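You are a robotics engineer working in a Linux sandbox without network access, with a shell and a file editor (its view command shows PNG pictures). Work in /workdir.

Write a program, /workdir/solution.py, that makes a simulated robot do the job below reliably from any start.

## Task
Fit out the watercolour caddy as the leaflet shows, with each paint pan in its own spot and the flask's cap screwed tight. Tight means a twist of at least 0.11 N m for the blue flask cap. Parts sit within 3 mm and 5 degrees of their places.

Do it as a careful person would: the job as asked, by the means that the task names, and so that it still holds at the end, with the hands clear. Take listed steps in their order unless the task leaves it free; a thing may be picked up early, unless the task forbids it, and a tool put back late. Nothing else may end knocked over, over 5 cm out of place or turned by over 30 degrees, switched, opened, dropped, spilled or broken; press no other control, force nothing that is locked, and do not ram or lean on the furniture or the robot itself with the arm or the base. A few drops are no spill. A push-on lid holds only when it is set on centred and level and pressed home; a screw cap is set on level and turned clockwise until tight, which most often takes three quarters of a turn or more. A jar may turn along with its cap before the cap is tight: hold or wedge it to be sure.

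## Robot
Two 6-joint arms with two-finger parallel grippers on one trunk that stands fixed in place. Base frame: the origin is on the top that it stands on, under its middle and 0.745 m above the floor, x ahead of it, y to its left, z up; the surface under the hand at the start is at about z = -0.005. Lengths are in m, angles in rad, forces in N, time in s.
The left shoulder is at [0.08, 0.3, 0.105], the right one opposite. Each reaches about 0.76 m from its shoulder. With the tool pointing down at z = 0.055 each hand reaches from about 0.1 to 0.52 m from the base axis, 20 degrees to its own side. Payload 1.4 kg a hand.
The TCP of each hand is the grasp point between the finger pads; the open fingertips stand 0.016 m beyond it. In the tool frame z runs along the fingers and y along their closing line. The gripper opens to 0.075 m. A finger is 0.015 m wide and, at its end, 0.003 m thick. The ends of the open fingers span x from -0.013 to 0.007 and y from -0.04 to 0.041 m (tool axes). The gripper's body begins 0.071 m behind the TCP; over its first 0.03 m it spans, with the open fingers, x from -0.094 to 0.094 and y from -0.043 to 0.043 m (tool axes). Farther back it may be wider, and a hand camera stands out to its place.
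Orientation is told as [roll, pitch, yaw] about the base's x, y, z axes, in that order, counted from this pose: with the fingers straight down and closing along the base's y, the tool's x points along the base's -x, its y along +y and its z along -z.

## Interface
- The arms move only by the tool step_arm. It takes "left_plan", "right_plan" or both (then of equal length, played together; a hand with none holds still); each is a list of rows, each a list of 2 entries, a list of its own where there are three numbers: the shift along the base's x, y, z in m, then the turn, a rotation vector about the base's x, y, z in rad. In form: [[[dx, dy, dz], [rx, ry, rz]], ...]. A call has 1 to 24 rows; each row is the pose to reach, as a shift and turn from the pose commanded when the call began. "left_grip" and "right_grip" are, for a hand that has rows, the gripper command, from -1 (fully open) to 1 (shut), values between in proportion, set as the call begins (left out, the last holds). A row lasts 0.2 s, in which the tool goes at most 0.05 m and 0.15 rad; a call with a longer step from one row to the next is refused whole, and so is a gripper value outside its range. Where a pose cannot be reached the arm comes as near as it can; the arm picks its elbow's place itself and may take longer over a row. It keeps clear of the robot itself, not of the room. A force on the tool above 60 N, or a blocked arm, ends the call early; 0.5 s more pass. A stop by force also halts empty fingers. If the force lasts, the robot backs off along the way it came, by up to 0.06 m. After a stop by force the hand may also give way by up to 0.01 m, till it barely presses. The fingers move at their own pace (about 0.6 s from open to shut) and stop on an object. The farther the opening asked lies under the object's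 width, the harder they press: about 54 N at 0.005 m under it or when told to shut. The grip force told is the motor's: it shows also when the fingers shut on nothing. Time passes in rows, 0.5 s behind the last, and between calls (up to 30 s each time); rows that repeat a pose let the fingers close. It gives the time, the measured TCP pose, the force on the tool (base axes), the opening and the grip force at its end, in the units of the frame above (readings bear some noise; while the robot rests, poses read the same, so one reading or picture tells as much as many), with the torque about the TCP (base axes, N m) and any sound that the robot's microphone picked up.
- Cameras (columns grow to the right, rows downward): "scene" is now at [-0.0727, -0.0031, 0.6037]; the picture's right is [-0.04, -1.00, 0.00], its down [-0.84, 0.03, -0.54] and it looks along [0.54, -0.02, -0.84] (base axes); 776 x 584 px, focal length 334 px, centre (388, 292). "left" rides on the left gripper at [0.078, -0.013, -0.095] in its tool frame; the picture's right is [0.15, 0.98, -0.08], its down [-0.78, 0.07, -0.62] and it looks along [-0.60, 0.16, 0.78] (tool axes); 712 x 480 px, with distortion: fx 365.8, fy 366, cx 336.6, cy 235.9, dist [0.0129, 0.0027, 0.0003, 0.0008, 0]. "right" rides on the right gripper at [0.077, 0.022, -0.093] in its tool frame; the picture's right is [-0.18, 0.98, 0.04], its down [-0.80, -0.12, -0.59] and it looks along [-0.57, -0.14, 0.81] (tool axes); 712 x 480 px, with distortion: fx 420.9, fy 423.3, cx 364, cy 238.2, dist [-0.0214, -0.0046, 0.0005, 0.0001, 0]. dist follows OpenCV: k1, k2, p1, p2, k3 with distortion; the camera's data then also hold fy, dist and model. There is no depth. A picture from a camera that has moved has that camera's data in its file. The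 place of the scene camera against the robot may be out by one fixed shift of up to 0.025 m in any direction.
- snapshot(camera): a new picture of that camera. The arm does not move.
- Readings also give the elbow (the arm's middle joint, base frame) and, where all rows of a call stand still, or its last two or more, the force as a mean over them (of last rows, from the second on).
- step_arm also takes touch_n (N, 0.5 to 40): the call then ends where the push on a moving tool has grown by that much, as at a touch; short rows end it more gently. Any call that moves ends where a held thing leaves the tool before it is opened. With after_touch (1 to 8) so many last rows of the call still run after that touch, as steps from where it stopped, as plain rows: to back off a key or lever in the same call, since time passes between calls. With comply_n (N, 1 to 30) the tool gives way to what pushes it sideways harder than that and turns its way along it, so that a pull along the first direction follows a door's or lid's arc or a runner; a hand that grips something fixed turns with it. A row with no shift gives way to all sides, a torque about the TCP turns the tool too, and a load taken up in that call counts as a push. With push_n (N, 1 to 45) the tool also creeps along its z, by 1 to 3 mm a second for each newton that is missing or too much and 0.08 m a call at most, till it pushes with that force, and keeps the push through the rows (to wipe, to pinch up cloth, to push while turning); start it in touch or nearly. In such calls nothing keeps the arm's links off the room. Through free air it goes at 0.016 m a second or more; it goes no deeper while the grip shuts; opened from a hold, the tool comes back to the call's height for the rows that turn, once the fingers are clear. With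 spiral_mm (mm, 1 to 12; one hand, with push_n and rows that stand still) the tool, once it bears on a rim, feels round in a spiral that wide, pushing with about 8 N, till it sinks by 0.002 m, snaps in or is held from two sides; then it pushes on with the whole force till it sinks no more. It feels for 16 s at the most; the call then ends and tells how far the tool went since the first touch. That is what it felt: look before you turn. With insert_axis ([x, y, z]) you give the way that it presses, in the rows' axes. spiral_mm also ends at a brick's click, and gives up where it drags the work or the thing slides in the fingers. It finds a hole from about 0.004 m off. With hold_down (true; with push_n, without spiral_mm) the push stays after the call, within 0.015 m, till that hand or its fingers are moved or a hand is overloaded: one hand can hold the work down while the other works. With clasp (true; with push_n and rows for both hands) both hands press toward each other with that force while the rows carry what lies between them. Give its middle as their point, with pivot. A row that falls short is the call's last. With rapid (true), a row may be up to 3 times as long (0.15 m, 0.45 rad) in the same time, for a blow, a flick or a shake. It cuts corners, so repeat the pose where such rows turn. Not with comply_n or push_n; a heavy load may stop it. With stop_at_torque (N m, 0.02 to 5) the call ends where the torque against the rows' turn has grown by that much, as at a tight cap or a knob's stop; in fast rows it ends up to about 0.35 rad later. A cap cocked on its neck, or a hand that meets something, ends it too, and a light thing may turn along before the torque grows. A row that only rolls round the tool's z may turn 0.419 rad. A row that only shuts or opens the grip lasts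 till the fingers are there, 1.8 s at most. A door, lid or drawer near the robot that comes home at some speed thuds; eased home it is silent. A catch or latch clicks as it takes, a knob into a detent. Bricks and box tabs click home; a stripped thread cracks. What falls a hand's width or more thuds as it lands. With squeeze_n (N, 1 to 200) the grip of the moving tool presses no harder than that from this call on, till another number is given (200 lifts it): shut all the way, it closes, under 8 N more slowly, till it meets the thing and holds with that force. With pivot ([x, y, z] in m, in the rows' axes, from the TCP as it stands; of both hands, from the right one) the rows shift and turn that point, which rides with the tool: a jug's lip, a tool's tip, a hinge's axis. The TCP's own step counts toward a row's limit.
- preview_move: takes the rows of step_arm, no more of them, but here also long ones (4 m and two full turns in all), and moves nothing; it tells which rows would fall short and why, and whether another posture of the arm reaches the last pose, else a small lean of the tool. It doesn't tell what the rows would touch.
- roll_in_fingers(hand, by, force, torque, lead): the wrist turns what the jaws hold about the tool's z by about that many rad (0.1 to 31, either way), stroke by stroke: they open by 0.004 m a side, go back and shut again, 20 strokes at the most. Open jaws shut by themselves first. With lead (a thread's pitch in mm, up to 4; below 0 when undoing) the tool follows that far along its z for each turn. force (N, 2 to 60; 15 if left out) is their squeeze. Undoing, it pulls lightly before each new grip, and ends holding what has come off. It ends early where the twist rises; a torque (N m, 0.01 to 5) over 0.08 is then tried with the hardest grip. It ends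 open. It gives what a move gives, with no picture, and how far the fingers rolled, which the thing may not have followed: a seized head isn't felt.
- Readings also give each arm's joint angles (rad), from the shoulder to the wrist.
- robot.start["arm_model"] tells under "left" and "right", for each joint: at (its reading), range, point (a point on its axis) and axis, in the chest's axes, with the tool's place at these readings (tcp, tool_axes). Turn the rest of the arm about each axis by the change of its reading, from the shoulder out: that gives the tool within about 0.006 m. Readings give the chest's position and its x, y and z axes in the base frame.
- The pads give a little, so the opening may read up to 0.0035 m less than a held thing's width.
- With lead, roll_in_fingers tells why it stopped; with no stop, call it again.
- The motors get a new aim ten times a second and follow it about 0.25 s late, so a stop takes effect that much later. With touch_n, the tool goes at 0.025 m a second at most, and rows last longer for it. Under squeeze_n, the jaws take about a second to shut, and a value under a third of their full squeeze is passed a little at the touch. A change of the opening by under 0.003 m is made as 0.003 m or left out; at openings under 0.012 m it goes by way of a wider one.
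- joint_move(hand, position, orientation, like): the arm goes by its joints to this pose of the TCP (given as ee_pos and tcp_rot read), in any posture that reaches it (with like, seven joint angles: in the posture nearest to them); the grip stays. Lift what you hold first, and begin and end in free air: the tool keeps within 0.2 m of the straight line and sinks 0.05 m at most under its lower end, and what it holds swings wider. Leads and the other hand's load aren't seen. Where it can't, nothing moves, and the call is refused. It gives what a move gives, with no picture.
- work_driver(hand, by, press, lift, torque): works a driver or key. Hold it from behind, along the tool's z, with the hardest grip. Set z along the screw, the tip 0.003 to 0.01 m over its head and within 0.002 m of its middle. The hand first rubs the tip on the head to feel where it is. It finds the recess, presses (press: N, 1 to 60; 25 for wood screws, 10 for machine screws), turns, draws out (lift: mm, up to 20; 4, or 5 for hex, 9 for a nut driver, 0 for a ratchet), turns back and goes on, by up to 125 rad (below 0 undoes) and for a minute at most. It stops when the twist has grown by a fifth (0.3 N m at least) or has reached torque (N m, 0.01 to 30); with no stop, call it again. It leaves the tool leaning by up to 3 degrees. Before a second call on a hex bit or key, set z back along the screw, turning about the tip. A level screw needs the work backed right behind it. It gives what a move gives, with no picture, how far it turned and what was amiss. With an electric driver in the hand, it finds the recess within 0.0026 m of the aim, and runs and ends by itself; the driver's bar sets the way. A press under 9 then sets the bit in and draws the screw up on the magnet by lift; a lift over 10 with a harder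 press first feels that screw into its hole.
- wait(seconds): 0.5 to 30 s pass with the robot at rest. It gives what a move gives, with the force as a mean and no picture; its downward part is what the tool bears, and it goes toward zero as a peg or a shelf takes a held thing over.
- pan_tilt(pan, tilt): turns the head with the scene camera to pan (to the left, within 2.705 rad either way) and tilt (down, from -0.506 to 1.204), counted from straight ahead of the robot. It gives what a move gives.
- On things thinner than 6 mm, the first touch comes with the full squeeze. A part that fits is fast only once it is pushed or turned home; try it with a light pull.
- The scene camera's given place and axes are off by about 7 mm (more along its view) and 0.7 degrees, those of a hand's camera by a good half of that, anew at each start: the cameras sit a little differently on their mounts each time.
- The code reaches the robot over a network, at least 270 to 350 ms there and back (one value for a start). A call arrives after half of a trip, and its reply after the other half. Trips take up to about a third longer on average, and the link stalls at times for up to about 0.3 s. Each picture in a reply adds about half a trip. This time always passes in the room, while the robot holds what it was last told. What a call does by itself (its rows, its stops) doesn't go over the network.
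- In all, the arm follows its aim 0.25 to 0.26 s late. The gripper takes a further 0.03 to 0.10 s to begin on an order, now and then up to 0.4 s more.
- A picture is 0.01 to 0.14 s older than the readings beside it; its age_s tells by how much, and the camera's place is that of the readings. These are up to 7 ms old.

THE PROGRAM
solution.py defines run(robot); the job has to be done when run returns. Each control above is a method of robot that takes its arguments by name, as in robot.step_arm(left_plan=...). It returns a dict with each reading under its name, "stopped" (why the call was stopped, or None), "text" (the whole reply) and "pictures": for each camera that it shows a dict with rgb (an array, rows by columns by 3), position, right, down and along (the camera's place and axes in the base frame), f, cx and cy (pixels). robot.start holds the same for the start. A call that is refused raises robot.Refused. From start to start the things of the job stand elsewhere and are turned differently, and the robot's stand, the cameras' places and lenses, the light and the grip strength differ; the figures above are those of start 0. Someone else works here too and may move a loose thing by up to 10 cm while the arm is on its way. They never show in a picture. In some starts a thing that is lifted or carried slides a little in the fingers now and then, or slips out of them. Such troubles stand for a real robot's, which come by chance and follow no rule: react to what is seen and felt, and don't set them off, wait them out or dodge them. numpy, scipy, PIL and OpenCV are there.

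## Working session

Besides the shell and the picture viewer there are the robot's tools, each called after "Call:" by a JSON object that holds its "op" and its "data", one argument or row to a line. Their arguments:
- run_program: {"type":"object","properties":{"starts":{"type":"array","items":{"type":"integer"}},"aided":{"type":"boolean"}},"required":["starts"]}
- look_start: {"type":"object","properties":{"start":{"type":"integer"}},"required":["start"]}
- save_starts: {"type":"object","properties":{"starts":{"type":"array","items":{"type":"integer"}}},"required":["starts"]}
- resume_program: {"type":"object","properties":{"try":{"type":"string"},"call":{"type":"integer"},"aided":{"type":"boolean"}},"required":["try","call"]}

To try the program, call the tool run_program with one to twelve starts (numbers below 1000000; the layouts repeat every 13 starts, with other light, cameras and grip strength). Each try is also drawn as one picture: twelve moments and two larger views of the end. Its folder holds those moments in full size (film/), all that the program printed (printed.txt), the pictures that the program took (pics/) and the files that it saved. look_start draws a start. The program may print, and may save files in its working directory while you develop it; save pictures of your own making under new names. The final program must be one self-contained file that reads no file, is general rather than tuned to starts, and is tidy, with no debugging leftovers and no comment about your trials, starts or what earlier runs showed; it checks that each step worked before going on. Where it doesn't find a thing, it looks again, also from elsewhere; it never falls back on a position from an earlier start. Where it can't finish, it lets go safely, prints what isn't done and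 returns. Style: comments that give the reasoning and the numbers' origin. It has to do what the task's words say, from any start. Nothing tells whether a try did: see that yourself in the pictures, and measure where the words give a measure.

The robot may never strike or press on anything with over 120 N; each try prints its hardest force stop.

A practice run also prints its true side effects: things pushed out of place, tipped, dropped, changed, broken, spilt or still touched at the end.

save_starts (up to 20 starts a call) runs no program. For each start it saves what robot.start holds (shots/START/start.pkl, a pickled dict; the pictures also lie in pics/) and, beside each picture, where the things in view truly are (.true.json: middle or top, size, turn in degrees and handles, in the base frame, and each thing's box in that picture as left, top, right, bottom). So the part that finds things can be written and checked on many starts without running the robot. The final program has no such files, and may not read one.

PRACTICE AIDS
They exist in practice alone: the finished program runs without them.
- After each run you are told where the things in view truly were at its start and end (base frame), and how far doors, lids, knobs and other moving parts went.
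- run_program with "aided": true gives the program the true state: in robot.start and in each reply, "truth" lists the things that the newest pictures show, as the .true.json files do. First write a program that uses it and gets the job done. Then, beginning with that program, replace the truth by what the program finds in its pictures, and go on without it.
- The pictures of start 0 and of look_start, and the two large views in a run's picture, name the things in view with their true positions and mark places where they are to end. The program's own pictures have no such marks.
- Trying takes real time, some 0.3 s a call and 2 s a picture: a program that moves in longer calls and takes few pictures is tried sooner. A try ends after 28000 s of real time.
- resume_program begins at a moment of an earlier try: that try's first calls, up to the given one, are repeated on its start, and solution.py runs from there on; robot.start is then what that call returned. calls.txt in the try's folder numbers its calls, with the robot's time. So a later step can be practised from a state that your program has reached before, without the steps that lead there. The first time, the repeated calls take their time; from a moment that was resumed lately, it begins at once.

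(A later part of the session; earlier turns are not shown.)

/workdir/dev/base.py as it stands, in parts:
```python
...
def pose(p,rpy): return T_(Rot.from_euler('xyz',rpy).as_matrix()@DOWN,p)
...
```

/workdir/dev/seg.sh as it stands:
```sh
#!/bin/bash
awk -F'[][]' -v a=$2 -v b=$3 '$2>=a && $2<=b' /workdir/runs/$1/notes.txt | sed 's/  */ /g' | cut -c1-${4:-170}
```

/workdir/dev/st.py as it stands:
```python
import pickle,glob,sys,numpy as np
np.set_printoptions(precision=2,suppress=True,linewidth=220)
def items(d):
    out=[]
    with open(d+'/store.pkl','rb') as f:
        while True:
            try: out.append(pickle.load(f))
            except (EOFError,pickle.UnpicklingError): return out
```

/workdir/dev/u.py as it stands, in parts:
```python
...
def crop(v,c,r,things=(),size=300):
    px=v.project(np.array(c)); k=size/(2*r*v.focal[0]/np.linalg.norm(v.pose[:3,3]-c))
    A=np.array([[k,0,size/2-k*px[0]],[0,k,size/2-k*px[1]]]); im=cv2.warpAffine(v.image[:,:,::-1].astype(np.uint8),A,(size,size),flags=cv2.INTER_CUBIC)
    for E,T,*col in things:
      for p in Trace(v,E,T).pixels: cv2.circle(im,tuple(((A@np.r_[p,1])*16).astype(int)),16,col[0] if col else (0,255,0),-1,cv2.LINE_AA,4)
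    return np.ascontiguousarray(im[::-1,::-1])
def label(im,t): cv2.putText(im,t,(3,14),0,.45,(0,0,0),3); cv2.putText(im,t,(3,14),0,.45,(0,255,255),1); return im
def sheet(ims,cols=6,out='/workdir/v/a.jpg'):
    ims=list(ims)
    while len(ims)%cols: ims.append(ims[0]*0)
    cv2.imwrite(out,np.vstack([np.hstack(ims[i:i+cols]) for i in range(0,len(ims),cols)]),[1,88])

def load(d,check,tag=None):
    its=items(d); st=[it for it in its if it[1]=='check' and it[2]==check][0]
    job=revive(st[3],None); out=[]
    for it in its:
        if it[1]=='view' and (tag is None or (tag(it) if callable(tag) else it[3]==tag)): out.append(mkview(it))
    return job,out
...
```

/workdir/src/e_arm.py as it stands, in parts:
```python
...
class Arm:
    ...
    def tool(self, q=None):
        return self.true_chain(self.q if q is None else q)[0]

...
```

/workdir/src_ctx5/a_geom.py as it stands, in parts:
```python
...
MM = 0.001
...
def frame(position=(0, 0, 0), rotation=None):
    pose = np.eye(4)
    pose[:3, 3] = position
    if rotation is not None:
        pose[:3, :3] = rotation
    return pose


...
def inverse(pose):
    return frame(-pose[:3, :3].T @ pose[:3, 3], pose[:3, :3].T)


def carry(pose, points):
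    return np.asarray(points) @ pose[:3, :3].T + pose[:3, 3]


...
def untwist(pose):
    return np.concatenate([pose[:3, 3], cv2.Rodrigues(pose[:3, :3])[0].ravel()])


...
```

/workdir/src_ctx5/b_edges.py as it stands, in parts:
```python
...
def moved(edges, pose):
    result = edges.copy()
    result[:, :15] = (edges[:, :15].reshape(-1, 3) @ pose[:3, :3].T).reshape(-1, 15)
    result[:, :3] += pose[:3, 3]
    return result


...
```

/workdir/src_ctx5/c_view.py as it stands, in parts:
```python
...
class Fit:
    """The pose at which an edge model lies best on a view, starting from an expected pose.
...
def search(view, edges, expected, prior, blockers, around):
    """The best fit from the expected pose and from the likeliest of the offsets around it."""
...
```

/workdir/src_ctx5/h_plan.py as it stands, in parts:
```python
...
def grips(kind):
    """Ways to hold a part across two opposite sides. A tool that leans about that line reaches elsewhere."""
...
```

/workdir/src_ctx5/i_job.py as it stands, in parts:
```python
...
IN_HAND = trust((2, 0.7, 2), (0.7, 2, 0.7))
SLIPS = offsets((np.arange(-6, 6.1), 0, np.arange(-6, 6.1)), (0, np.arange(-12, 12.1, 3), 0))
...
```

```bash
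cd /workdir && grep -E "STAGE|held |SEATED brown" runs/023_start69/notes.txt | sed 's/  */ /g; s/STAGE//; s/array//; s/.TRUE., //; s/ pan//' | cut -c1-130 | head -150
```

```text
[177] held yellow 0.949 0.663 [ 0.9 -0.2 -0.6 -0.2 -3.6 -2.5]
[180] held yellow 0.908 0.663 [-0. -0. 0. -0.8 2. -1.9]
[180]  yellow left (1, 0) (1, 1) look [-0.1 -0.7 10.3] (([-1.6, -0.3, 11.8]), 11) [-0.1 0.2 0.4]
[182]  yellow left (1, 0) (1, 1) down [-1.3 -0.5 1.8] (([-3.5, 0.9, 2.8]), 11) [-0.6 1.9 1.3]
[184]  yellow left (1, 0) (1, 1) drag [3.4 2.4 1. ] (([0.6, 2.6, 2.8]), 12) [-0.6 0.2 0.2]
[186]  yellow left (1, 0) (1, 1) press [ 2.3 0.2 -0.6] (([-0.5, 0.7, -0.2]), 4) [0. 0.9 2.5]
[187]  yellow left (1, 0) (1, 1) relax [ 1.8 0.2 -0.5] (([-0.5, 0.7, -0.2]), 4) [-1.3 -0.2 1.4]
[202] held orange 0.948 0.602 [ -0.6 -0.1 0.8 -0.9 -13.8 -0.2]
[206] held orange 0.826 0.602 [ 0.5 -0.1 -0.3 -2.2 -13.7 0.9]
[206]  orange left (1, 0) (1, 1) look [-0.9 1. 9.4] (([-1.1, 1.8, 10.8]), 14) [-0.1 0.3 0.1]
[208]  orange left (1, 0) (1, 1) down [-4.3 -0.8 2.1] (([-4.3, -0. , 3.8]), 15) [-0.2 0.3 -0.7]
[210]  orange left (1, 0) (1, 1) drag [1.2 3.6 1. ] (([1. , 3.6, 2.8]), 16) [-0.9 0. 0.3]
[212]  orange left (1, 0) (1, 1) press [ 0.7 0.6 -1.3] (([-0.2, 0.7, 0.8]), 1) [0.7 0.6 1.2]
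[213]  orange left (1, 0) (1, 1) relax [ 0.3 1.2 -1.4] (([-0.2, 0.7, 0.8]), 1) [-1.6 -0.2 -0.6]
[231] held red 0.906 0.494 [ 1.9 0. -1.5 2.2 -14.1 -2.4]
[235] held red 0.749 0.494 [-0.2 -0. 0.3 1. -7.4 -0.1]
[235]  red left (1, 0.25) (1, 1) look [-2.6 0.2 7.8] (([-2.8, 2. , 8.8]), 14) [ 0.1 0.6 -0.1]
[237]  red left (1, 0.25) (1, 1) down [-1.8 0.9 5.2] (([-1.7, 2.9, 5.8]), 13) [ 0.6 -0.3 6.1]
[239]  red left (1, 0.25) (1, 1) drag [-0.4 1.8 4.9] (([-1.7, 2.9, 5.8]), 16) [-0.9 -0.1 5.6]
[241]  red left (1, 0.25) (1, 1) press [-2.1 0.5 4.6] (([-2.9, 1. , 5.8]), 0) [-1.2 0.1 8.6]
[246] held red 0.996 0.494 [ 0.2 0. -0.3 1.3 6.7 -2.2]
[246]  red left (1, 0.25) (-1, -1) look [0.3 1.6 7.1] (([0.3, 3.8, 7.8]), 15) [ 0.7 -1.5 0.2]
[248]  red left (1, 0.25) (-1, -1) down [0.3 1. 2.4] (([0.3, 3.8, 2.8]), 14) [-0.4 -0.6 3.5]
[250]  red left (1, 0.25) (-1, -1) drag [-2.8 -4.3 1.2] (([-2. , -1.1, 1.8]), 16) [0.6 0.2 1. ]
[252]  red left (1, 0.25) (-1, -1) press [-0.5 -0.9 4.9] (([-0.9, 0.8, 5.8]), 1) [-1. -0.7 9. ]
[257] held red 0.816 0.494 [-0.7 -0. 0.9 2. 8.6 -2.2]
[257]  red left (1, 0.25) (-1, 1) look [1.1 0.5 8.9] (([0.3, 2.8, 9.8]), 14) [0. 0. 0.4]
[259]  red left (1, 0.25) (-1, 1) down [ 0.4 -1. 5.6] (([-0.8, 1.8, 5.8]), 15) [-0.7 -0.1 5.8]
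[261]  red left (1, 0.25) (-1, 1) drag [-0.8 1.8 5.2] (([-1.7, 2.9, 5.8]), 17) [-0.5 -1. 4. ]
[263]  red left (1, 0.25) (-1, 1) press [0.9 0.2 4.7] (([0.2, 1.8, 5.8]), 2) [ 0.6 -0.5 8.7]
[268] held red 0.987 0.494 [ 0.2 0. -0.4 -2.3 1.8 2.5]
[288] held red 0.879 0.627 [-1.5 0.1 0.7 3.5 9.1 -8.5]
[292] held red 0.914 0.627 [-0.4 -0.5 0.6 0.4 -2.5 -0.8]
[292]  red left (1, 0) (1, 1) look [-1.1 -1.3 9.6] (([-0.8, 1.8, 11.8]), 16) [-0.7 1.4 0. ]
[294]  red left (1, 0) (1, 1) down [-2.2 0.4 3. ] (([-1.7, 3.9, 4.8]), 15) [-1.3 0.1 0.1]
[296]  red left (1, 0) (1, 1) drag [3.1 3.5 3.5] (([1.5, 6.7, 5.8]), 17) [-1.1 -0.5 2.3]
[298]  red left (1, 0) (1, 1) press [2.2 2.2 2.6] (([1.5, 5.7, 5.8]), 1) [ 0.6 -0.8 3.2]
[302] held red 0.899 0.627 [ 2.1 0.2 -2.9 -2.2 -17.3 -1.5]
[302]  red left (1, 0) (-1, -1) look [-0.3 2.7 12.1] (([-0.7, 3.8, 12.8]), 13) [-0.3 0.7 0.1]
[305]  red left (1, 0) (-1, -1) down [-0.3 1.2 2.3] (([-0.9, 0.8, 2.8]), 13) [-0.7 -0.2 -0.6]
[307]  red left (1, 0) (-1, -1) drag [-2.2 -2.5 3. ] (([-2. , -1.1, 3.8]), 15) [ 2.2 1.2 -0.2]
[309]  red left (1, 0) (-1, -1) press [ 0.3 0.4 -0.2] (([0.1, 0.8, 0.8]), 0) [ 0. -1. 3.6]
[310]  red left (1, 0) (-1, -1) relax [ 0.2 0.9 -0.1] (([0.1, 0.8, 0.8]), 0) [-0.7 0.3 -0.2]
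[326] held pink 0.991 0.53 [ 0.7 -0. -1.4 -1.5 0.8 1.3]
[330] held pink 0.903 0.542 [-1.9 0.2 2.6 -3.2 16. 0. ]
[330]  pink left (1, 0) (1, 1) look [-0.7 -1.9 8.4] (([-0.5, 0.9, 10.8]), 13) [-0.2 0.2 -0.3]
[333]  pink left (1, 0) (1, 1) down [-0.7 -0.7 3.8] (([-0.4, 2.9, 5.8]), 15) [-0.5 0.9 1. ]
[335]  pink left (1, 0) (1, 1) drag [3.6 3.8 3.3] (([2.9, 6.7, 5.8]), 15) [ 0.3 -1.3 1. ]
[337]  pink left (1, 0) (1, 1) press [4.6 1.5 3.6] (([4.7, 4.5, 5.8]), 2) [0.2 0.7 4.4]
[341] held pink 0.991 0.53 [ 1.7 -0.2 -2.4 0.4 -12. -0.2]
[341]  pink left (1, 0) (-1, -1) look [ 1. 1.6 10.8] (([ 0.6, 2.8, 10.8]), 14) [-0.4 0. -0.5]
[343]  pink left (1, 0) (-1, -1) down [0.8 1.6 2. ] (([0.5, 1.8, 2.8]), 14) [ 1. -0.4 1.2]
[345]  pink left (1, 0) (-1, -1) drag [-1.6 -3.1 3.1] (([-2.7, -1. , 3.8]), 15) [0.4 1. 0.5]
[347]  pink left (1, 0) (-1, -1) press [-1.1 -0.6 -0.5] (([-0.5, 0.9, 0.8]), 1) [-2.2 -0.3 1.9]
[348]  pink left (1, 0) (-1, -1) relax [-1. -0.3 -0.5] (([-0.5, 0.9, 0.8]), 1) [ 0.1 -1.2 1.2]
[367] held purple 0.973 0.578 [-1. -0. -0.5 0.4 17.4 2.3]
[381] held purple 0.95 0.542 [-2.2 0.1 0.5 -1.7 0.6 1. ]
[384] held purple 0.943 0.53 [-0.2 -0. 0.3 -1. -5. 0.3]
[384]  purple left (1, 0) (1, 1) look [-2.1 -0.5 8.4] (([-2.1, 3.1, 10.8]), 15) [-0.2 -0.1 0.6]
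[386]  purple left (1, 0) (1, 1) down [-1.1 0.4 2.4] (([-0.1, 3. , 5.8]), 14) [ 0.1 -0.5 -0.1]
[388]  purple left (1, 0) (1, 1) drag [4.8 3.6 3.1] (([5.2, 6.6, 5.8]), 16) [-0.3 -0.2 1.4]
[390]  purple left (1, 0) (1, 1) press [4.1 1.4 2.4] (([5. , 4.6, 5.8]), 2) [ 0.8 -0.3 3.2]
[394] held purple 0.86 0.53 [ 1.9 -0.1 -2.6 0.5 -15.2 -0.2]
[394]  purple left (1, 0) (-1, -1) look [-0.2 1.6 11.3] (([-0.1, 3. , 11.8]), 14) [-0.4 0.8 0.1]
[397]  purple left (1, 0) (-1, -1) down [-0.3 2.1 2.4] (([1. , 3.9, 2.8]), 14) [ 0.1 -0.9 2. ]
[399]  purple left (1, 0) (-1, -1) drag [-3. -2.8 1.6] (([-1.4, -1. , 1.8]), 15) [0.4 1.2 0.6]
[401]  purple left (1, 0) (-1, -1) press [-2. -0.5 0.8] (([-0.3, -0. , 1.8]), 0) [-1.6 0.6 5.2]
[402]  purple left (1, 0) (-1, -1) relax [-2.6 -0.9 1.4] (([-0.3, -0. , 1.8]), 0) [0.9 0.1 1.8]
[419] held blue 0.911 0.47 [-0.9 -0.1 -0.2 0.4 13.6 -0.5]
[435] held blue 0.972 0.53 [-1.2 0. -1.9 1.6 -0.7 -3.3]
[437] held blue 0.941 0.53 [ 0. 0. -0. -0.2 -4.8 -1.4]
[437]  blue left (1, 0) (1, 1) look [-1.4 0.2 8.3] (([-0.8, 3.1, 10.8]), 15) [-0.1 -1. -0.3]
[439]  blue left (1, 0) (1, 1) down [-1.1 0.8 2.6] (([-0.6, 5.1, 5.8]), 14) [0.6 2.1 3.6]
[441]  blue left (1, 0) (1, 1) drag [4.2 3.1 2.3] (([4.5, 6.7, 5.8]), 16) [-0.6 -0.3 2.3]
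[443]  blue left (1, 0) (1, 1) press [2.7 2.6 2.5] (([3.4, 5.8, 5.8]), 1) [0.1 0.4 3.3]
[447] held blue 0.971 0.53 [ 0.3 -0. -0.4 -0.9 4.8 0. ]
[447]  blue left (1, 0) (-1, -1) look [-0.4 0.3 9.4] (([-0.8, 3.1, 12.8]), 14) [-1.4 0.6 -0.6]
[451]  blue left (1, 0) (-1, -1) down [ 0.8 -0.4 0.8] (([1.3, 3.9, 3.8]), 13) [ 0.9 -1.1 0.6]
[453]  blue left (1, 0) (-1, -1) drag [-2.3 -4.6 1. ] (([-2. , -0.8, 3.8]), 14) [ 1.5 1. -0.1]
[455]  blue left (1, 0) (-1, -1) press [-0.7 -2.3 0.5] (([-1. , 0.1, 2.8]), 1) [-0.6 -0.3 4.1]
[456]  blue left (1, 0) (-1, -1) relax [-1.6 -2.1 0.5] (([-1. , 0.1, 2.8]), 1) [-0.6 -0.7 1.7]
[470] held teal 0.9 0.518 [ 0.4 0.1 -1.3 0.7 24.8 2.5]
[472] held teal 0.899 0.494 [ 0.8 -0.2 -1.3 -1.1 -8.3 -1.8]
[472]  teal left (0, 0) (1, 1) look [-1.2 0.6 11.7] (([-1.7, 1.4, 11.8]), 13) [-0.2 -0.2 -0.4]
[474]  teal left (0, 0) (1, 1) down [-1.6 0. 2.1] (([-1.8, 0.4, 1.8]), 14) [0.2 0.6 0.6]
[476]  teal left (0, 0) (1, 1) drag [1.9 2.4 0.8] (([0.4, 2.3, 0.8]), 16) [-0.3 -0.6 0.3]
[478]  teal left (0, 0) (1, 1) press [0.6 1. 0.5] (([-0.7, 1.4, 0.8]), 0) [ 0.5 -0.8 3.5]
[479]  teal left (0, 0) (1, 1) relax [0.3 1. 0.5] (([-0.7, 1.4, 0.8]), 0) [-0.4 -0.4 2.4]
[494] held green 0.855 0.639 [ 0.5 -0. -2.3 2.8 9.7 -6. ]
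[497] held green 0.844 0.651 [ 0.5 -0.3 -0.7 6.8 -19.2 -3.9]
[497]  green left (1, 0.25) (1, 1) look [-1.4 -0.8 10. ] (([-1.5, -0.5, 9.8]), 15) [ 0.1 0.1 -0.1]
[499]  green left (1, 0.25) (1, 1) down [-2.7 0.3 2.4] (([-2.4, 1.6, 2.8]), 14) [-1.1 -0.6 0.6]
[501]  green left (1, 0.25) (1, 1) drag [1.7 1.2 1.9] (([0.7, 3.3, 1.8]), 17) [ 0. -1.6 1.1]
[503]  green left (1, 0.25) (1, 1) press [ 0.2 0.3 -0. ] (([-0.4, 1.4, 0.8]), 1) [1.4 0. 2.8]
[504]  green left (1, 0.25) (1, 1) relax [0.3 0.3 0.4] (([-0.4, 1.4, 0.8]), 1) [ 0. -0.2 0.7]
[520] held beige 0.93 0.627 [ 0.5 -0. 1.6 -0.4 4.3 4.2]
[533] TEXT stopped in row 6 (left hand): the held thing left the tool; the commanded pose is now the measured one
[533] STOP left stopped in row 6 (left hand): the held thing left the tool; the commanded pose is now the measured one
[533] TROUBLE the left arm was stopped: stopped in row 6 (left hand): the held thing left the tool; the commanded pose is now the 
[557] held beige 0.954 0.602 [ -0.8 -0. -1.2 -3.2 -19.3 2.7]
[560] held beige 0.812 0.614 [-1.6 0.1 2.3 -3.5 14.5 1.5]
[560]  beige left (1, 0) (1, 1) look [-1.9 -3. 8.7] (([-2.2, -0.4, 11.8]), 14) [-0.6 -0.3 0.2]
[564]  beige left (1, 0) (1, 1) down [-2.6 0.7 2.1] (([-2.9, 3.7, 4.8]), 14) [ 0.1 -0.7 -0.7]
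[566]  beige left (1, 0) (1, 1) drag [2.7 1.1 2.2] (([1.1, 3.4, 4.8]), 17) [-0.9 -0.6 0.6]
[568]  beige left (1, 0) (1, 1) press [ 0.3 -0.2 -2.6] (([-1.1, 1.5, 0.8]), 1) [-0.8 0. 0.6]
[569]  beige left (1, 0) (1, 1) relax [-0.3 -0.3 -2.5] (([-1.1, 1.5, 0.8]), 1) [ 0.8 -0.4 0.5]
[587] held brown 0.925 0.494 [ 0.2 -0.1 -0.4 0. 9.4 -1.1]
[601] held brown 0.935 0.59 [-1.7 -0. -1. -0.4 1. -1.4]
[605] held brown 0.931 0.59 [-0.1 0. 0.1 -2.4 -1.4 0.3]
[605]  brown left (1, 0) (1, 1) look [-1.5 -2.2 9.4] (([-1.7, 1.7, 12.8]), 15) [-0.1 0.5 -0.6]
[608]  brown left (1, 0) (1, 1) down [-1.7 -0.5 2.6] (([-1.5, 4.7, 5.8]), 15) [-0.2 -0.2 0.2]
[610]  brown left (1, 0) (1, 1) drag [3.6 2.5 2.5] (([2.6, 6.4, 5.8]), 16) [-1.6 -1.5 1.3]
[612]  brown left (1, 0) (1, 1) press [3.9 1.4 2.2] (([3.5, 5.3, 5.8]), 1) [ 0.3 -0.7 4.6]
[613]  brown left (1, 0) (1, 1) relax [4.1 2. 2.3] (([3.5, 5.3, 5.8]), 1) [-0.8 -0.3 1.3]
[619] SEATED brown 0.859 0.983 off 5.511 [ 4.5 2.2 2. -10. -1.9 6. ] (([3.5, 5.3, 5.8]), 0)
[625] SEATED brown 0.856 0.983 off 3.656 [ 2.4 1.9 1.4 -11.6 7.2 14. ] (([3.5, 5.3, 5.8]), 0)
[625] SEATED brown 0.916 0.984 off 5.442 [ 3.9 1.9 2.8 -18.6 0.7 9.4] (([3.5, 5.3, 5.8]), 0)
[625] SEATED brown 0.963 1.0 off 6.245 [ 4.9 3.3 1.7 -7.3 -9.2 10. ] (([3.5, 5.3, 5.8]), 0)
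```

```bash
cd /workdir/dev && cat > t34.py <<'E'
from u import *
import u; u.note=lambda *a:None
job,vs=load('/workdir/runs/023_start69','yellow pan',lambda it:it[0] in (180,330,341,384,472,605))
ims=[]
for v in vs:
    name=v.tag.split(' ',1)[1]; k=job.map.kinds['pan']; g=[g for g in grips(k) if g.label==((0,0) if v.call==472 else (1,0))][0]
    held=inverse(g.tool)
    ray=carry(inverse(v.tool),v.pose[:3,3]); ray/=np.linalg.norm(ray)
    for s in (-3,0,3,6):
        f=Fit(v,moved(k.edges,held),v.tool,IN_HAND,start=v.tool@frame(ray*s*MM)); print(v.call,s,round(f.quality,2),(untwist(inverse(v.tool)@f.pose)*1e3).round(1))
    f=search(v,moved(k.edges,held),v.tool,IN_HAND,(),SLIPS)
    ims.append(label(crop(v,carry(f.pose@held,Z*.01),.024,[(k.edges,f.pose@held)],500),str(v.call)))
sheet(ims,3)
E
python3 t34.py | head -30
```

```text
180 -3 0.44 [ 1.8 -0.3 -2.1  2.3 40.3 -4.2]
180 0 0.82 [  2.5  -0.4  -1.   -3.7 -14.1   1. ]
180 3 0.8 [  2.5  -0.4  -0.9  -3.7 -13.8   0.9]
180 6 0.8 [  2.4  -0.4  -0.8  -3.9 -12.9   1. ]
330 -3 0.35 [ 0.5 -0.4  0.2 -0.6  2.   4.4]
330 0 0.3 [ 0.8 -0.4 -0.3 -0.7  5.9  4.1]
330 3 0.36 [ 0.9 -0.4 -0.3 -3.1  8.6  7.1]
330 6 0.35 [ 1.  -0.4 -0.3 -3.3  6.3  7.9]
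341 -3 0.19 [-1.  -0.1  1.6  0.4 -4.  -1. ]
341 0 0.21 [-1.  -0.1  1.5  0.5 -3.8 -1.2]
341 3 0.19 [-0.5 -0.1  1.1  0.8 -2.  -2. ]
341 6 0.23 [ 0.4 -0.  -0.4 -0.9  3.1 -2.3]
384 -3 0.26 [-1.   0.2  1.8 -5.9 -3.5  7.9]
384 0 0.29 [-0.9  0.1  1.6 -4.2 -3.5  7.7]
384 3 0.36 [-0.5  0.4  1.2 -9.4 -2.  10.7]
384 6 0.37 [-0.2  0.4  0.7 -9.2 -0.6 10. ]
472 -3 0.9 [ 1.4 -0.1 -2.6 -0.7 12.6 -0.9]
472 0 0.9 [ 1.4 -0.1 -2.6 -0.7 12.6 -0.9]
472 3 0.9 [ 1.4 -0.1 -2.6 -0.7 12.6 -0.9]
472 6 0.9 [ 1.4 -0.1 -2.6 -0.7 12.5 -0.9]
605 -3 0.93 [-1.2 -0.  -0.4 -1.9 -4.2 -0.3]
605 0 0.93 [-1.2 -0.  -0.4 -2.  -4.2 -0.2]
605 3 0.93 [-1.2  0.  -0.5 -1.9 -4.2 -0.3]
605 6 0.93 [-1.2  0.  -0.5 -2.  -4.1 -0.3]
```

View /workdir/v/a.jpg

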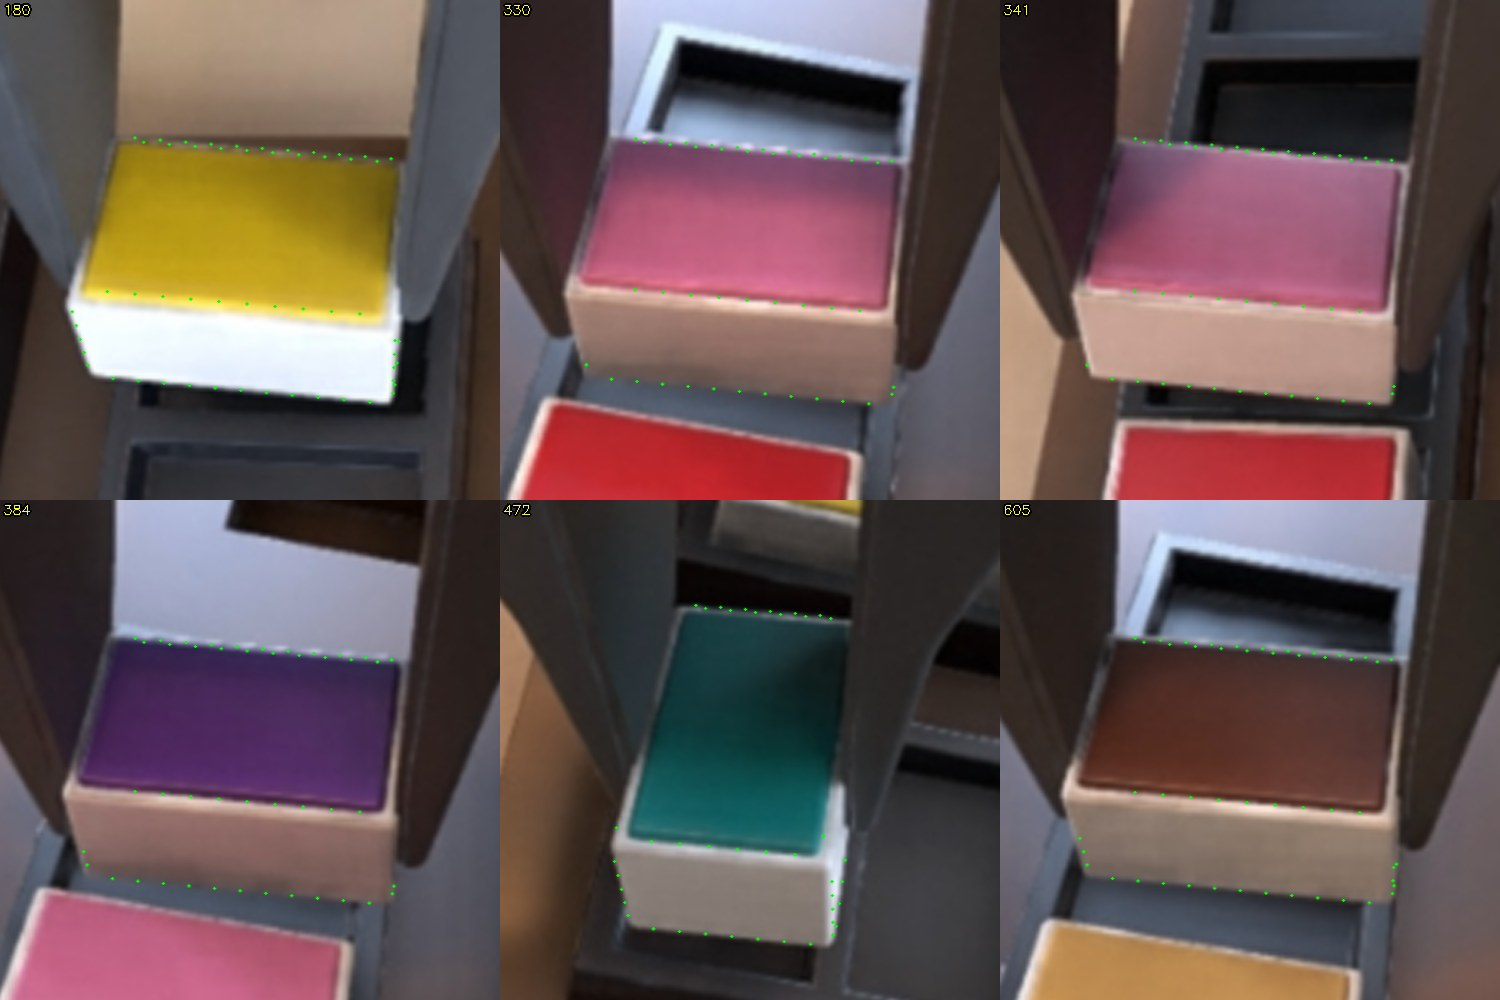

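```bash
cd /workdir && grep -E "stray|track .*pan" runs/023_start69/notes.txt | sed 's/  */ /g' | awk '/track/{if(!seen){print; seen=1}} /stray/{print; seen=0}' | cut -c1-120 | head -30; grep -E "mount|calib " runs/022_start69/notes.txt | sed 's/  */ /g' | cut -c1-330
```

```text
[169] track yellow pan 0.864 1.0 [ 0.2 -2.8 -0.7 1.2 -6.2 10.3]
[174] stray yellow pan [ 0.7 0. 1.1 -0. 0.5 -0. ] gap 0.006 cost 0.383 dw -0.5
[195] track orange pan 0.931 1.0 [ 0.2 0.7 -0.5 9.3 5. -2.2]
[200] stray orange pan [-0.7 -0. 0.1 0. -3.3 -0. ] gap 0.006 cost 0.385 dw -0.5
[222] track red pan 0.765 1.0 [ 3.4 -3.5 5.2 -8.2 -9.8 8.9]
[229] stray red pan [ -6.7 0. -4.9 -0. -29.6 0. ] gap 0.006 cost 2.138 dw -0.5
[282] track red pan 0.783 1.0 [-1.3 -0.9 0.9 5.9 4.9 -1.1]
[286] stray red pan [ 0.2 0. 1.5 0. -1.6 -0. ] gap 0.006 cost 0.435 dw -0.5
[318] track pink pan 0.866 1.0 [ 2.3 2.5 0.1 1.5 -1.4 -4.5]
[324] stray pink pan [-3. 0. -1. -0. -5.5 -0. ] gap 0.006 cost 0.393 dw -0.5
[359] track purple pan 0.803 1.0 [ 1.4 1.7 -1.4 -5.1 -10.6 -5.4]
[365] stray purple pan [-1.2 0. 1.3 0. 0.5 -0. ] gap 0.006 cost 0.493 dw -0.5
[375] track purple pan 0.712 1.0 [ 0.4 -6. 0.3 -8.7 -0.6 15. ]
[379] stray purple pan [-0.6 0. -1.5 -0. -1.6 0. ] gap 0.006 cost 0.403 dw -0.5
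[413] track blue pan 0.91 1.0 [ 1.9 0. 2.2 -0. 6.8 -8.3]
[417] stray blue pan [ 1.1 -0. -1.4 0. 0.4 0. ] gap 0.006 cost 0.398 dw -0.7
[427] track blue pan 0.745 1.0 [ 2.8 -6.9 -0.7 -7.7 -4.5 11.8]
[433] stray blue pan [-1.2 0. 0.2 0. -0.4 0. ] gap 0.006 cost 0.423 dw -0.5
[464] track teal pan 0.834 1.0 [ 0.9 -4.1 0.4 4.2 9. 3.6]
[468] stray teal pan [ 0.3 0. -0.2 -0. -0.9 -0. ] gap 0.006 cost 0.442 dw -0.7
[487] track green pan 0.78 1.0 [ 1.9 -5. 3.6 -5. -1.7 5.6]
[492] stray green pan [ 1.9 -0. 1. 0. 5.1 -0. ] gap 0.006 cost 1.076 dw -0.7
[514] track beige pan 0.71 1.0 [-1.7 -0.8 -0.4 -6.4 6.4 -8.2]
[518] stray beige pan [ 0.1 0. -0.1 -0. 1.9 -0. ] gap 0.006 cost 0.44 dw -0.5
[528] track beige pan 0.688 1.0 [-1.1 -5. 2.1 -1.8 -1.2 14.9]
[532] stray beige pan [-0.4 0. 0.7 -0. 0.3 0. ] gap 0.006 cost 0.405 dw -0.5
[551] track beige pan 0.712 1.0 [ -0.4 0.8 1.9 -4.3 -11. 20.7]
[555] stray beige pan [ 0.1 0. 1.9 -0. 0.2 0. ] gap 0.006 cost 0.406 dw -0.5
[579] track brown pan 0.754 1.0 [-1.8 -3.8 -1.5 8.3 0.3 5.1]
[585] stray brown pan [-0.6 0. 1.2 0. -3.3 -0. ] gap 0.006 cost 0.399 dw -0.7
[24] mount left [ 1.5 0.9 -3.2 -1.3 -4.2 -1.1] 0.973
[24] calib [0.4 1.2 1.2 0.9 1. 1.5 0.4 1.4 0.8] [array([ 7., 8., -6., -15., -6., 0., -19., -19., -9., -0., -2., 7., 71., 8., -0., -2., 0., 0.])]
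[24] calib [0.6 1.1 1.1 1. 0.8 1.6 0.5 0.9 1. 0.9] [array([ 7., 8., -5., -16., -7., 7., -25., -20., -11., 0., 5., 5., 59., 6., 0., -2., 0., -0.])]
[43] mount right [ 2.9 -0.9 1.7 -1.6 0.3 3.5] 0.975
[43] calib [1.4 1. 0.7 0.8 0.9 0.2 1. 0.9] [array([ -4., 7., -4., 0., -1., -16., -64., -5., 9., 0., 25., 25., 83., 20., -0., -1., -0., -1.])]
[43] calib [1.4 1. 0.7 0.8 0.9 0.2 1. 0.9] [array([ -4., 7., -4., 0., -1., -16., -64., -5., 9., -0., 25., 25., 83., 20., 0., -1., -0., -1.])]
[44] calib [0.6 1.2 1.1 1.1 0.7 1.6 0.5 1. 1. 0.9 1.3 1. 0.8 0.8 0.9 0.2 1. 0.9] [array([ 7., 8., -5., -16., -4., 2., -24., -20., -10., -0., 4., 9., 60., 7., -0., -1., 0., -1.]), array([ -3., 7., -5., 0., -3., -18., -60., -5., 9., -0., 26., 22., 82., 20., -0., -1., -0., -0.])]
[44] CHECKPOINT calib cpu 7 t 98
```

```bash
cd /workdir && dev/seg.sh 023_start69 218 231 | head -40; echo; dev/seg.sh 022_start67 440 470 | grep -v guess | head -60
```

```text
[218] grip left w 75.0 [ 0.5 -0.3 0.4] [ 0.03 -0.01 0. ]
[219] caddy 0.861 531 [ 1.3 1.4 -0.5 1.8 6.6 5.6]
[219] SEATED orange pan 0.824 1.0 off 0.271 [ 0.2 0. 0.1 5. -0.6 5. ] ('TRUE', array([-0.2, 0.7, 0.8]), 0)
[219] CHECKPOINT orange pan cpu 2 t 459
[219] ROUTE red pan left True 1.19 1.336 (1, 0.25)
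[221] play left 34 True [ 4.5 -1.7 -6.6 9.1 -2.1 -0. ] [-2.7 -0.6 2.4 -0.4 2.1 -5. ] [ 0.9 -0.9 0.4] w 75.0
[222] track red pan 0.765 1.0 [ 3.4 -3.5 5.2 -8.2 -9.8 8.9]
[222] COLOUR red pan (np.float64(0.7411712472031585), array([ 0.741, 14.242]))
[222] track brown pan 0.792 1.0 [ 3. -3.6 3.8 -14.1 -4.3 -3.8]
[222] track blue pan 0.475 0.687 [ 4.1 -9.7 1.5 0.6 1.6 46.4]
[223] play left 5 True [-1.6 15.8 8.2 0.5 0.8 1.7] [-0.7 2.8 -9.9 21.2 12.2 3.4] [ 1.9 -3.1 0.7] w 51.2
[224] play left 5 True [ -1.4 -6. -12.7 3.8 2.5 2.6] [ 1.8 -1. 6.3 -11.6 -9. 4.5] [0.5 0.3 0.5] w 43.2
[225] play left 5 True [ -3. 24.8 -56.7 24.1 -0.3 -1.3] [ 3. -2.1 2.3 -6.7 -4.1 1.7] [ 0. 1.1 -1.4] w 43.2
[226] play left 6 False [-0.2 12.8 -4.8 15.3 -0.5 -0.9] [-1.8 3.1 -5.2 19.6 12.1 -0.8] [ 1.2 -0.9 0.5] w 43.2
[227] play left 5 False [-0.2 10.9 1.2 10.3 -0.9 0.7] [-1.9 3. -5.8 18.5 12.3 0.6] [-0.7 1. 0.1] w 43.2
[229] grip left w 29.2 [-0.3 0.6 0. ] [-0.01 -0.02 0.01]
[229] stray red pan [ -6.7 0. -4.9 -0. -29.6 0. ] gap 0.006 cost 2.138 dw -0.5
[230] play left 21 True [ 0.2 2.6 19.1 -3.7 15.2 -1.5] [-3.9 3.5 -5.4 18.8 13.6 -0.6] [ 0.6 0.2 -1. ] w 29.2
[231] held red pan 0.906 0.494 [ 1.9 0. -1.5 2.2 -14.1 -2.4]
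[231] caddy 0.824 657 [ 0.3 -1.4 0. 0.4 -1.3 -9.9]

[441] play right 13 True [ 3.9 2.7 0.2 0.2 -1.7 7.2] [ 1. 1.2 -0.6 3.2 1.1 -3.2] [-0.7 0.4 0.6] w 75.0
[443] play right 21 True [-6.1 0.8 -0.3 2. -0.3 -2.4] [-0.8 -0.8 0.1 1.5 2.2 -3.7] [ 0. -0.2 -0.4] w 75.0
[445] play right 11 True [ 2.7 2.2 -5.7 4.7 -2.2 0.7] [ 1. 0.4 0.9 2.3 -0.6 1.9] [ 0.4 -0.5 -0.9] w 75.0
[447] play right 14 True [-0.8 4.6 -4. 5.5 -3.6 0.8] [-0. 0.6 0.2 6.5 3.2 -1.5] [ 1. -1.3 0.7] w 75.0
[449] play right 9 True [-4.1 2.4 -5. 1.8 0.3 -4.4] [ 0.4 -1.1 0.9 -1.5 -1.5 0.1] [ 0.7 -0.4 1.2] w 75.0
[451] play right 11 True [ 1.4 0.4 -4. 1.1 0.6 0.6] [ 0.5 -0.4 1. -2.2 -0.9 0.8] [-0.6 0.8 0.2] w 75.0
[453] play right 16 True [-1.9 -4.1 1. -0.6 0.5 -1.7] [-0. -0.8 1. 0.7 -3.4 -0.1] [ 0.2 -0.2 0.4] w 75.0
[455] play right 15 True [-2.1 -0.3 2.2 -6.9 -0.3 0.7] [ 1.5 0. -0.3 3.2 -3.4 -2.7] [0.2 0.6 0.5] w 75.0
[457] play right 22 True [ 2. 1.5 3.1 0.9 -0.6 -3.9] [-1.2 0.1 -1.4 -3.7 5. 5.9] [1.8 0.5 0.7] w 75.0
[459] play right 23 True [ 0.5 4.8 -1.8 2.6 0.3 -0.6] [ 0. 0.1 -0.4 4.6 3. 1.1] [ 1.3 0.8 -0.1] w 75.0
[460] TEXT heard: thud
[460] play left 15 True [ 0.8 2.4 -1.2 5. -2.8 1.4] [-0.5 -1. -0.4 -5. 4.6 -0.3] [ 0.3 -0.1 0. ] w 75.0
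[462] play left 10 True [ 1.9 2.2 -2.7 0. 3.7 -4.6] [ 0.3 0.7 0.4 4.4 2.1 -5.2] [-0.5 0.3 -0.8] w 75.0
[464] play left 13 True [ 5.6 4.5 -6.3 5.4 6.4 1. ] [ 0.5 -0.3 0.6 4.6 5.1 -3.3] [0.8 0. 0.2] w 75.0
[466] play left 11 True [-1.1 6.4 -8.2 2.2 -3.9 -1.7] [ 1.5 -0. -0. -3.5 0.5 -1.3] [1.2 0.9 0.9] w 75.0
[468] play left 19 True [ 0.1 -4.2 8.5 -6.5 -2.8 2.3] [-0.8 -0.3 -0.8 -3.9 -0.4 1.3] [ 0.4 -0.5 0.1] w 75.0
[470] play left 13 True [ 1.6 1.6 -5.5 2.7 3.6 1.3] [ 0.3 -0.6 0.9 0.8 -3.2 0.8] [-0.4 -0.1 -0.8] w 75.0
```

```bash
cd /workdir && dev/seg.sh 022_start67 385 440 | grep -v "guess\|play right" | head -70; dev/seg.sh 022_start67 470 500 | grep -E "guess.*TAKEN|ROUTE"; dev/seg.sh 022_start67 90 130 | grep -E "guess.*TAKEN"; sed -n '458,461p' runs/022_start67/calls.txt | cut -c1-200
```

```text
[385] caddy 0.734 743 [ 1.8 0.5 -0.5 2.1 -0.6 2.5]
[385] SEATED teal pan 0.824 1.0 off 0.156 [-0.1 0. -0. -6.7 0.8 -2.2] ('TRUE', array([ 0.8, 0.3, -0.7]), 0)
[385] CHECKPOINT teal pan cpu 61 t 860
[385] ROUTE green pan left True 0.987 1.345 (1, 0.25)
[386] play left 19 True [ 1.3 -9. 12.8 -7.7 1.8 -1.5] [-0.7 0.8 0.5 -2.4 -3.8 -2.3] [ 0. 0.5 -0.4] w 75.0
[387] track green pan 0.708 1.0 [-1.2 -1.7 1.7 6.5 4.3 8.5]
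[387] COLOUR green pan (np.float64(0.0006873585143306985), array([0.001, 0.091]))
[388] play left 5 True [-1.9 -3.4 2.2 -4.8 -1.3 -1.9] [ 1. -0.3 0.9 -5.7 -2.2 -0.2] [ 0.5 -0.9 -0.6] w 51.0
[389] play left 6 False [ 0.1 -7.9 17.1 -11.3 -1.3 0.1] [-1. 1.3 -1. -2.5 0.1 -0.3] [ 0.4 0.3 -1.2] w 44.0
[391] grip left w 32.3 [-0.7 0.2 1.5] [-0.03 -0.04 0.01]
[391] stray green pan [-3.1 0. -3. -0. 1.2 0. ] gap 0.006 cost 0.988 dw -0.6
[392] play left 21 True [-6.8 2. 0.8 6.3 -6.7 -9. ] [-1.3 1. -0.7 -5.9 7.4 -1.9] [-1.3 0.1 0.2] w 32.3
[393] held green pan 0.923 0.53 [ 0.9 0.2 -3.8 3.8 -24.9 -4.3]
[393] caddy 0.719 651 [-1.6 -0.6 -0.9 7.3 0.9 -5.2]
[394] play left 8 True [-1.1 1.8 -7.4 4.2 -6.9 -1. ] [ 1.2 -0.9 1.4 -7. -1.6 1.2] [-0.2 0.7 -0.4] w 32.3
[395] play left 4 True [-0.3 2.3 -2.4 5. -1.5 0.5] [-0.6 -0.2 0.1 -1.3 5. 0.9] [ 1.4 -0.6 -0.6] w 32.3
[396] held green pan 0.735 0.53 [ 0.2 0.1 -0.3 -0. 3.8 1.1]
[396] caddy 0.721 577 [-1. -1.8 -0.5 3. 0.4 -1.3]
[397] play left 4 True [-2.9 0.9 -0.4 2.2 -3.8 -2.7] [-0.2 0.2 -0. -4.1 1.7 1. ] [-0.5 1. -1.1] w 32.3
[398] play left 18 False [ -0.7 -19.3 -13.9 34. -0.3 2.2] [-2.8 0.6 8.4 -0.1 1.4 2.8] [-0.7 0.5 6.7] w 32.3
[398] PRESSED green pan (1, 1) [ 1.9 -1.3 5.4 0.2 -1.4 2.8] [-0.7 0.5 6.7]
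[399] play left 5 True [-2. 4.1 -0.8 3. -2. 0. ] [-0.6 0.3 -0.9 -1.1 6.4 2. ] [ 0.3 -0.8 -0.3] w 32.3
[400] play left 9 True [-4.9 -0.4 -0.6 4.5 -8. -4.7] [-0.8 0.3 -0.1 -6.2 5.1 -0.8] [0.3 0.4 0.1] w 32.3
[401] held green pan 0.992 0.53 [ 0.5 -0. -0.5 3.7 3.5 -3. ]
[401] caddy 0.678 492 [ 1.2 0.9 -0.4 1.3 4.3 1.6]
[402] play left 4 True [-0.5 -5. 1.1 -3. 0.2 -0.1] [ 0.6 0. 1.1 -1.5 -6.6 0.4] [-0.1 -0.1 0.5] w 32.3
[403] play left 18 False [ 0.1 -21.9 -14.8 23.5 2.9 6.7] [ -0. 0.5 9.3 1.1 -11.6 6.5] [0.1 0.1 6.5] w 32.3
[403] PRESSED green pan (-1, -1) [ 0.9 0.5 6.3 -2.4 11.4 6.5] [0.1 0.1 6.5]
[404] play left 5 True [-0. 2.4 -1.5 1.6 -0. 1. ] [-0.1 0. -0.3 0.4 2.6 1. ] [-0.5 0.5 -0.5] w 32.0
[405] play left 9 True [ 3.7 0.2 -0.9 4. 0.1 1.7] [-0.9 -1. 0.1 0. 4. -2.2] [-0.5 -0.4 0.1] w 32.0
[406] play left 4 True [-2.3 0.2 -0.9 -1. 0.1 -2.4] [ 0.7 0.7 0.2 0.2 -2.5 0.2] [-0.5 0.1 0.9] w 32.0
[407] held green pan 0.757 0.518 [ 0.3 -0. -0.4 3.1 -3.2 -2.7]
[407] caddy 0.619 598 [-0. 1.3 -1.4 8.6 -2.2 5.5]
[408] play left 4 True [-2.7 2.3 -2.5 -0.9 -1.9 -0.6] [ 1. 0.4 0.1 -1.9 -1.3 1.9] [ 0. 0.2 -0.6] w 32.0
[409] play left 18 False [ -4.1 -20.1 -17.2 9.4 -10.2 -2.3] [ 4.2 -1.2 9.4 -13.8 -26.2 1.5] [-0.1 -0.5 6.1] w 32.0
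[409] PRESSED green pan (-1, 1) [-3.8 -0.2 6.5 11.1 27.4 1.7] [-0.1 -0.5 6.1]
[410] play left 5 True [-3. 2.4 -1. 1.1 -2. 0. ] [ 0. 0.5 -0.4 -1.7 2.7 2.9] [-0.5 -0.8 -0.8] w 32.0
[410] TROUBLE the green pan did not go in
[410] CHECKPOINT trouble cpu 61 t 913
[412] grip left w 32.0 [ 1.2 -0.7 0.2] [0.03 0.01 0.03]
[413] play left 18 True [ 1.9 2.1 6.6 -1.2 7.2 -4.1] [-0.3 1.9 -2.4 10.3 -3.3 -4.1] [-0.4 0.9 -1.2] w 32.0
[414] held green pan 0.942 0.53 [-1.1 -0.1 1.4 -0.8 24.2 3.5]
[415] play left 9 False [ -1.6 -10.5 -13.9 25.1 3.1 -0.9] [ 0.7 1. 6.5 2.3 -2.5 1.5] [-0.8 -0.4 4.1] w 32.3
[417] grip left w 41.0 [ 0.4 -1. -0.5] [-0.05 -0.01 0. ]
[418] play left 8 True [-1. 1.7 -0.6 1.7 2. -2. ] [ 0.5 0.6 -0.4 3.6 -0.8 -0.4] [0.4 0.2 0.3] w 41.0
[419] play left 15 True [ -1.1 8.4 -13.2 15.2 7.5 1.3] [ 1.3 1. 0.5 12. -2.4 4. ] [-0.3 0.4 -0.1] w 75.0
[421] play left 20 True [ 0.9 -1.6 6.1 -3.1 1.2 5.3] [-0.7 0.6 -1.1 2.1 1.4 4.4] [-0.4 0.9 -0.6] w 75.0
[424] play left 32 True [ 9.4 -4.5 0.7 0.1 4.5 6.4] [ 1. -1. 0.7 5.4 2.1 -3. ] [ 1.1 0.2 -0.3] w 75.0
[485] guess cap 0.949 [0.965 0.951 0.931 0.921 0.908 0.795] free TAKEN [ 9.3 -429.9 -1.2] -5
[485] guess dish 0.945 [0.947 0.946 0.942 0.941 0.913 0.901] free TAKEN [ -29.9 -509.4 -0.2] 58
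[485] guess pan 0.893 [0.967 0.877 0.836 0.833 0.818 0.817] free TAKEN [ 97.3 -288.1 -1.8] 60
[485] guess cup 0.862 [0.873 0.862 0.851 0.697 0.675 0.631] free TAKEN [ 157. -497.2 0.1] 0
[485] guess eraser 0.854 [0.892 0.849 0.82 0.818 0.8 0.794] free TAKEN [ 49.9 -519. 1.5] 98
[485] guess brush 0.833 [0.858 0.833 0.807 0.802 0.743 0.733] free TAKEN [149.5 205.3 6.5] 173
[485] guess pan 0.823 [0.877 0.856 0.735 0.719 0.718 0.638] free TAKEN [ 34.6 -355.6 -0.4] 144
[485] guess flask 0.819 [0.867 0.859 0.732 0.725 0.677 0.557] free TAKEN [ 79.7 -398.5 3.5] 20
[485] guess pan 0.806 [0.88 0.776 0.763 0.721 0.545] free TAKEN [-42.4 229.5 0.5] 106
[485] guess pan 0.785 [0.823 0.806 0.726 0.661 0.635 0.635] free TAKEN [ 44.3 237.4 -1.3] 44
[485] guess pan 0.756 [0.847 0.719 0.701 0.664 0.531] free TAKEN [-51.9 188. -0.7] 57
[485] ROUTE green pan left True 0.699 0.712 (1, 0)
[106] guess cap 0.952 [0.958 0.95 0.947 0.946 0.89 0.879] free TAKEN [ 6.6 -434.7 -0.9] -9
[106] guess dish 0.944 [0.953 0.951 0.928 0.928 0.894 0.871] free TAKEN [ -30.1 -509.6 -0.4] 59
[106] guess eraser 0.913 [0.921 0.915 0.903 0.89 0.877 0.781] free TAKEN [ 49.7 -517.9 2. ] 100
[106] guess rack 0.882 [0.918 0.905 0.824 0.815 0.795 0.537] free TAKEN [151.5 -27.1 -1.8] 175
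[106] guess rack 0.88 [0.963 0.844 0.833 0.814 0.806 0.753] free TAKEN [ 142.2 -352.2 0.2] 173
[106] guess pan 0.879 [0.931 0.874 0.831 0.77 0.765 0.751] free TAKEN [ -19. -269.6 -0.9] 19
[106] guess pan 0.863 [0.925 0.832 0.831 0.748] free TAKEN [ 42. 236.2 -1.9] 45
[106] guess cup 0.861 [0.876 0.86 0.847 0.842 0.835 0.823] free TAKEN [ 159.5 -495.7 0.4] -12
[106] guess pan 0.855 [0.898 0.835 0.831 0.809 0.801 0.708] free TAKEN [ 65.6 -326.5 -0.5] 137
[106] guess pan 0.842 [0.888 0.847 0.792 0.78 0.769 0.759] free TAKEN [ 96.4 -293.6 -1.6] 62
[106] guess pan 0.833 [0.877 0.824 0.797 0.78 0.779 0.736] free TAKEN [ -46.5 -368.9 -3.1] 16
[106] guess pan 0.817 [0.839 0.834 0.778 0.764 0.735] free TAKEN [-67.2 244.3 -1.1] 92
[106] guess pan 0.816 [0.939 0.79 0.72 0.686 0.382] free TAKEN [ 92.2 244.7 -2.2] 116
[106] guess pan 0.811 [0.886 0.791 0.758 0.746 0.588 0.505] free TAKEN [ 37.6 -351.2 1.3] 145
[106] guess flask 0.808 [0.817 0.814 0.792 0.719 0.717 0.688] free TAKEN [ 84.3 -400.9 -0.6] 18
[106] guess pan 0.769 [0.818 0.807 0.683 0.609] free TAKEN [-53.6 189.5 -3. ] 56
[106] guess pan 0.764 [0.853 0.755 0.684 0.664 0.614 0.526] free TAKEN [ 44. -263.1 -2.8] 156
[106] guess pan 0.708 [0.849 0.654 0.621 0.56 0.36 0.354] free TAKEN [ 74. 179.9 -1.6] 44
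[106] guess pan 0.705 [0.74 0.715 0.659 0.536] free TAKEN [ 15.5 176. -2.6] 149
[106] guess brush 0.705 [0.841 0.663 0.61 0.54 0.488 0.423] free TAKEN [149.7 210.3 6.7] 172
458 1019.0 s snapshot
459 1024.5 s step_arm
460 1028.2 s step_arm
461 1028.7 s snapshot
```

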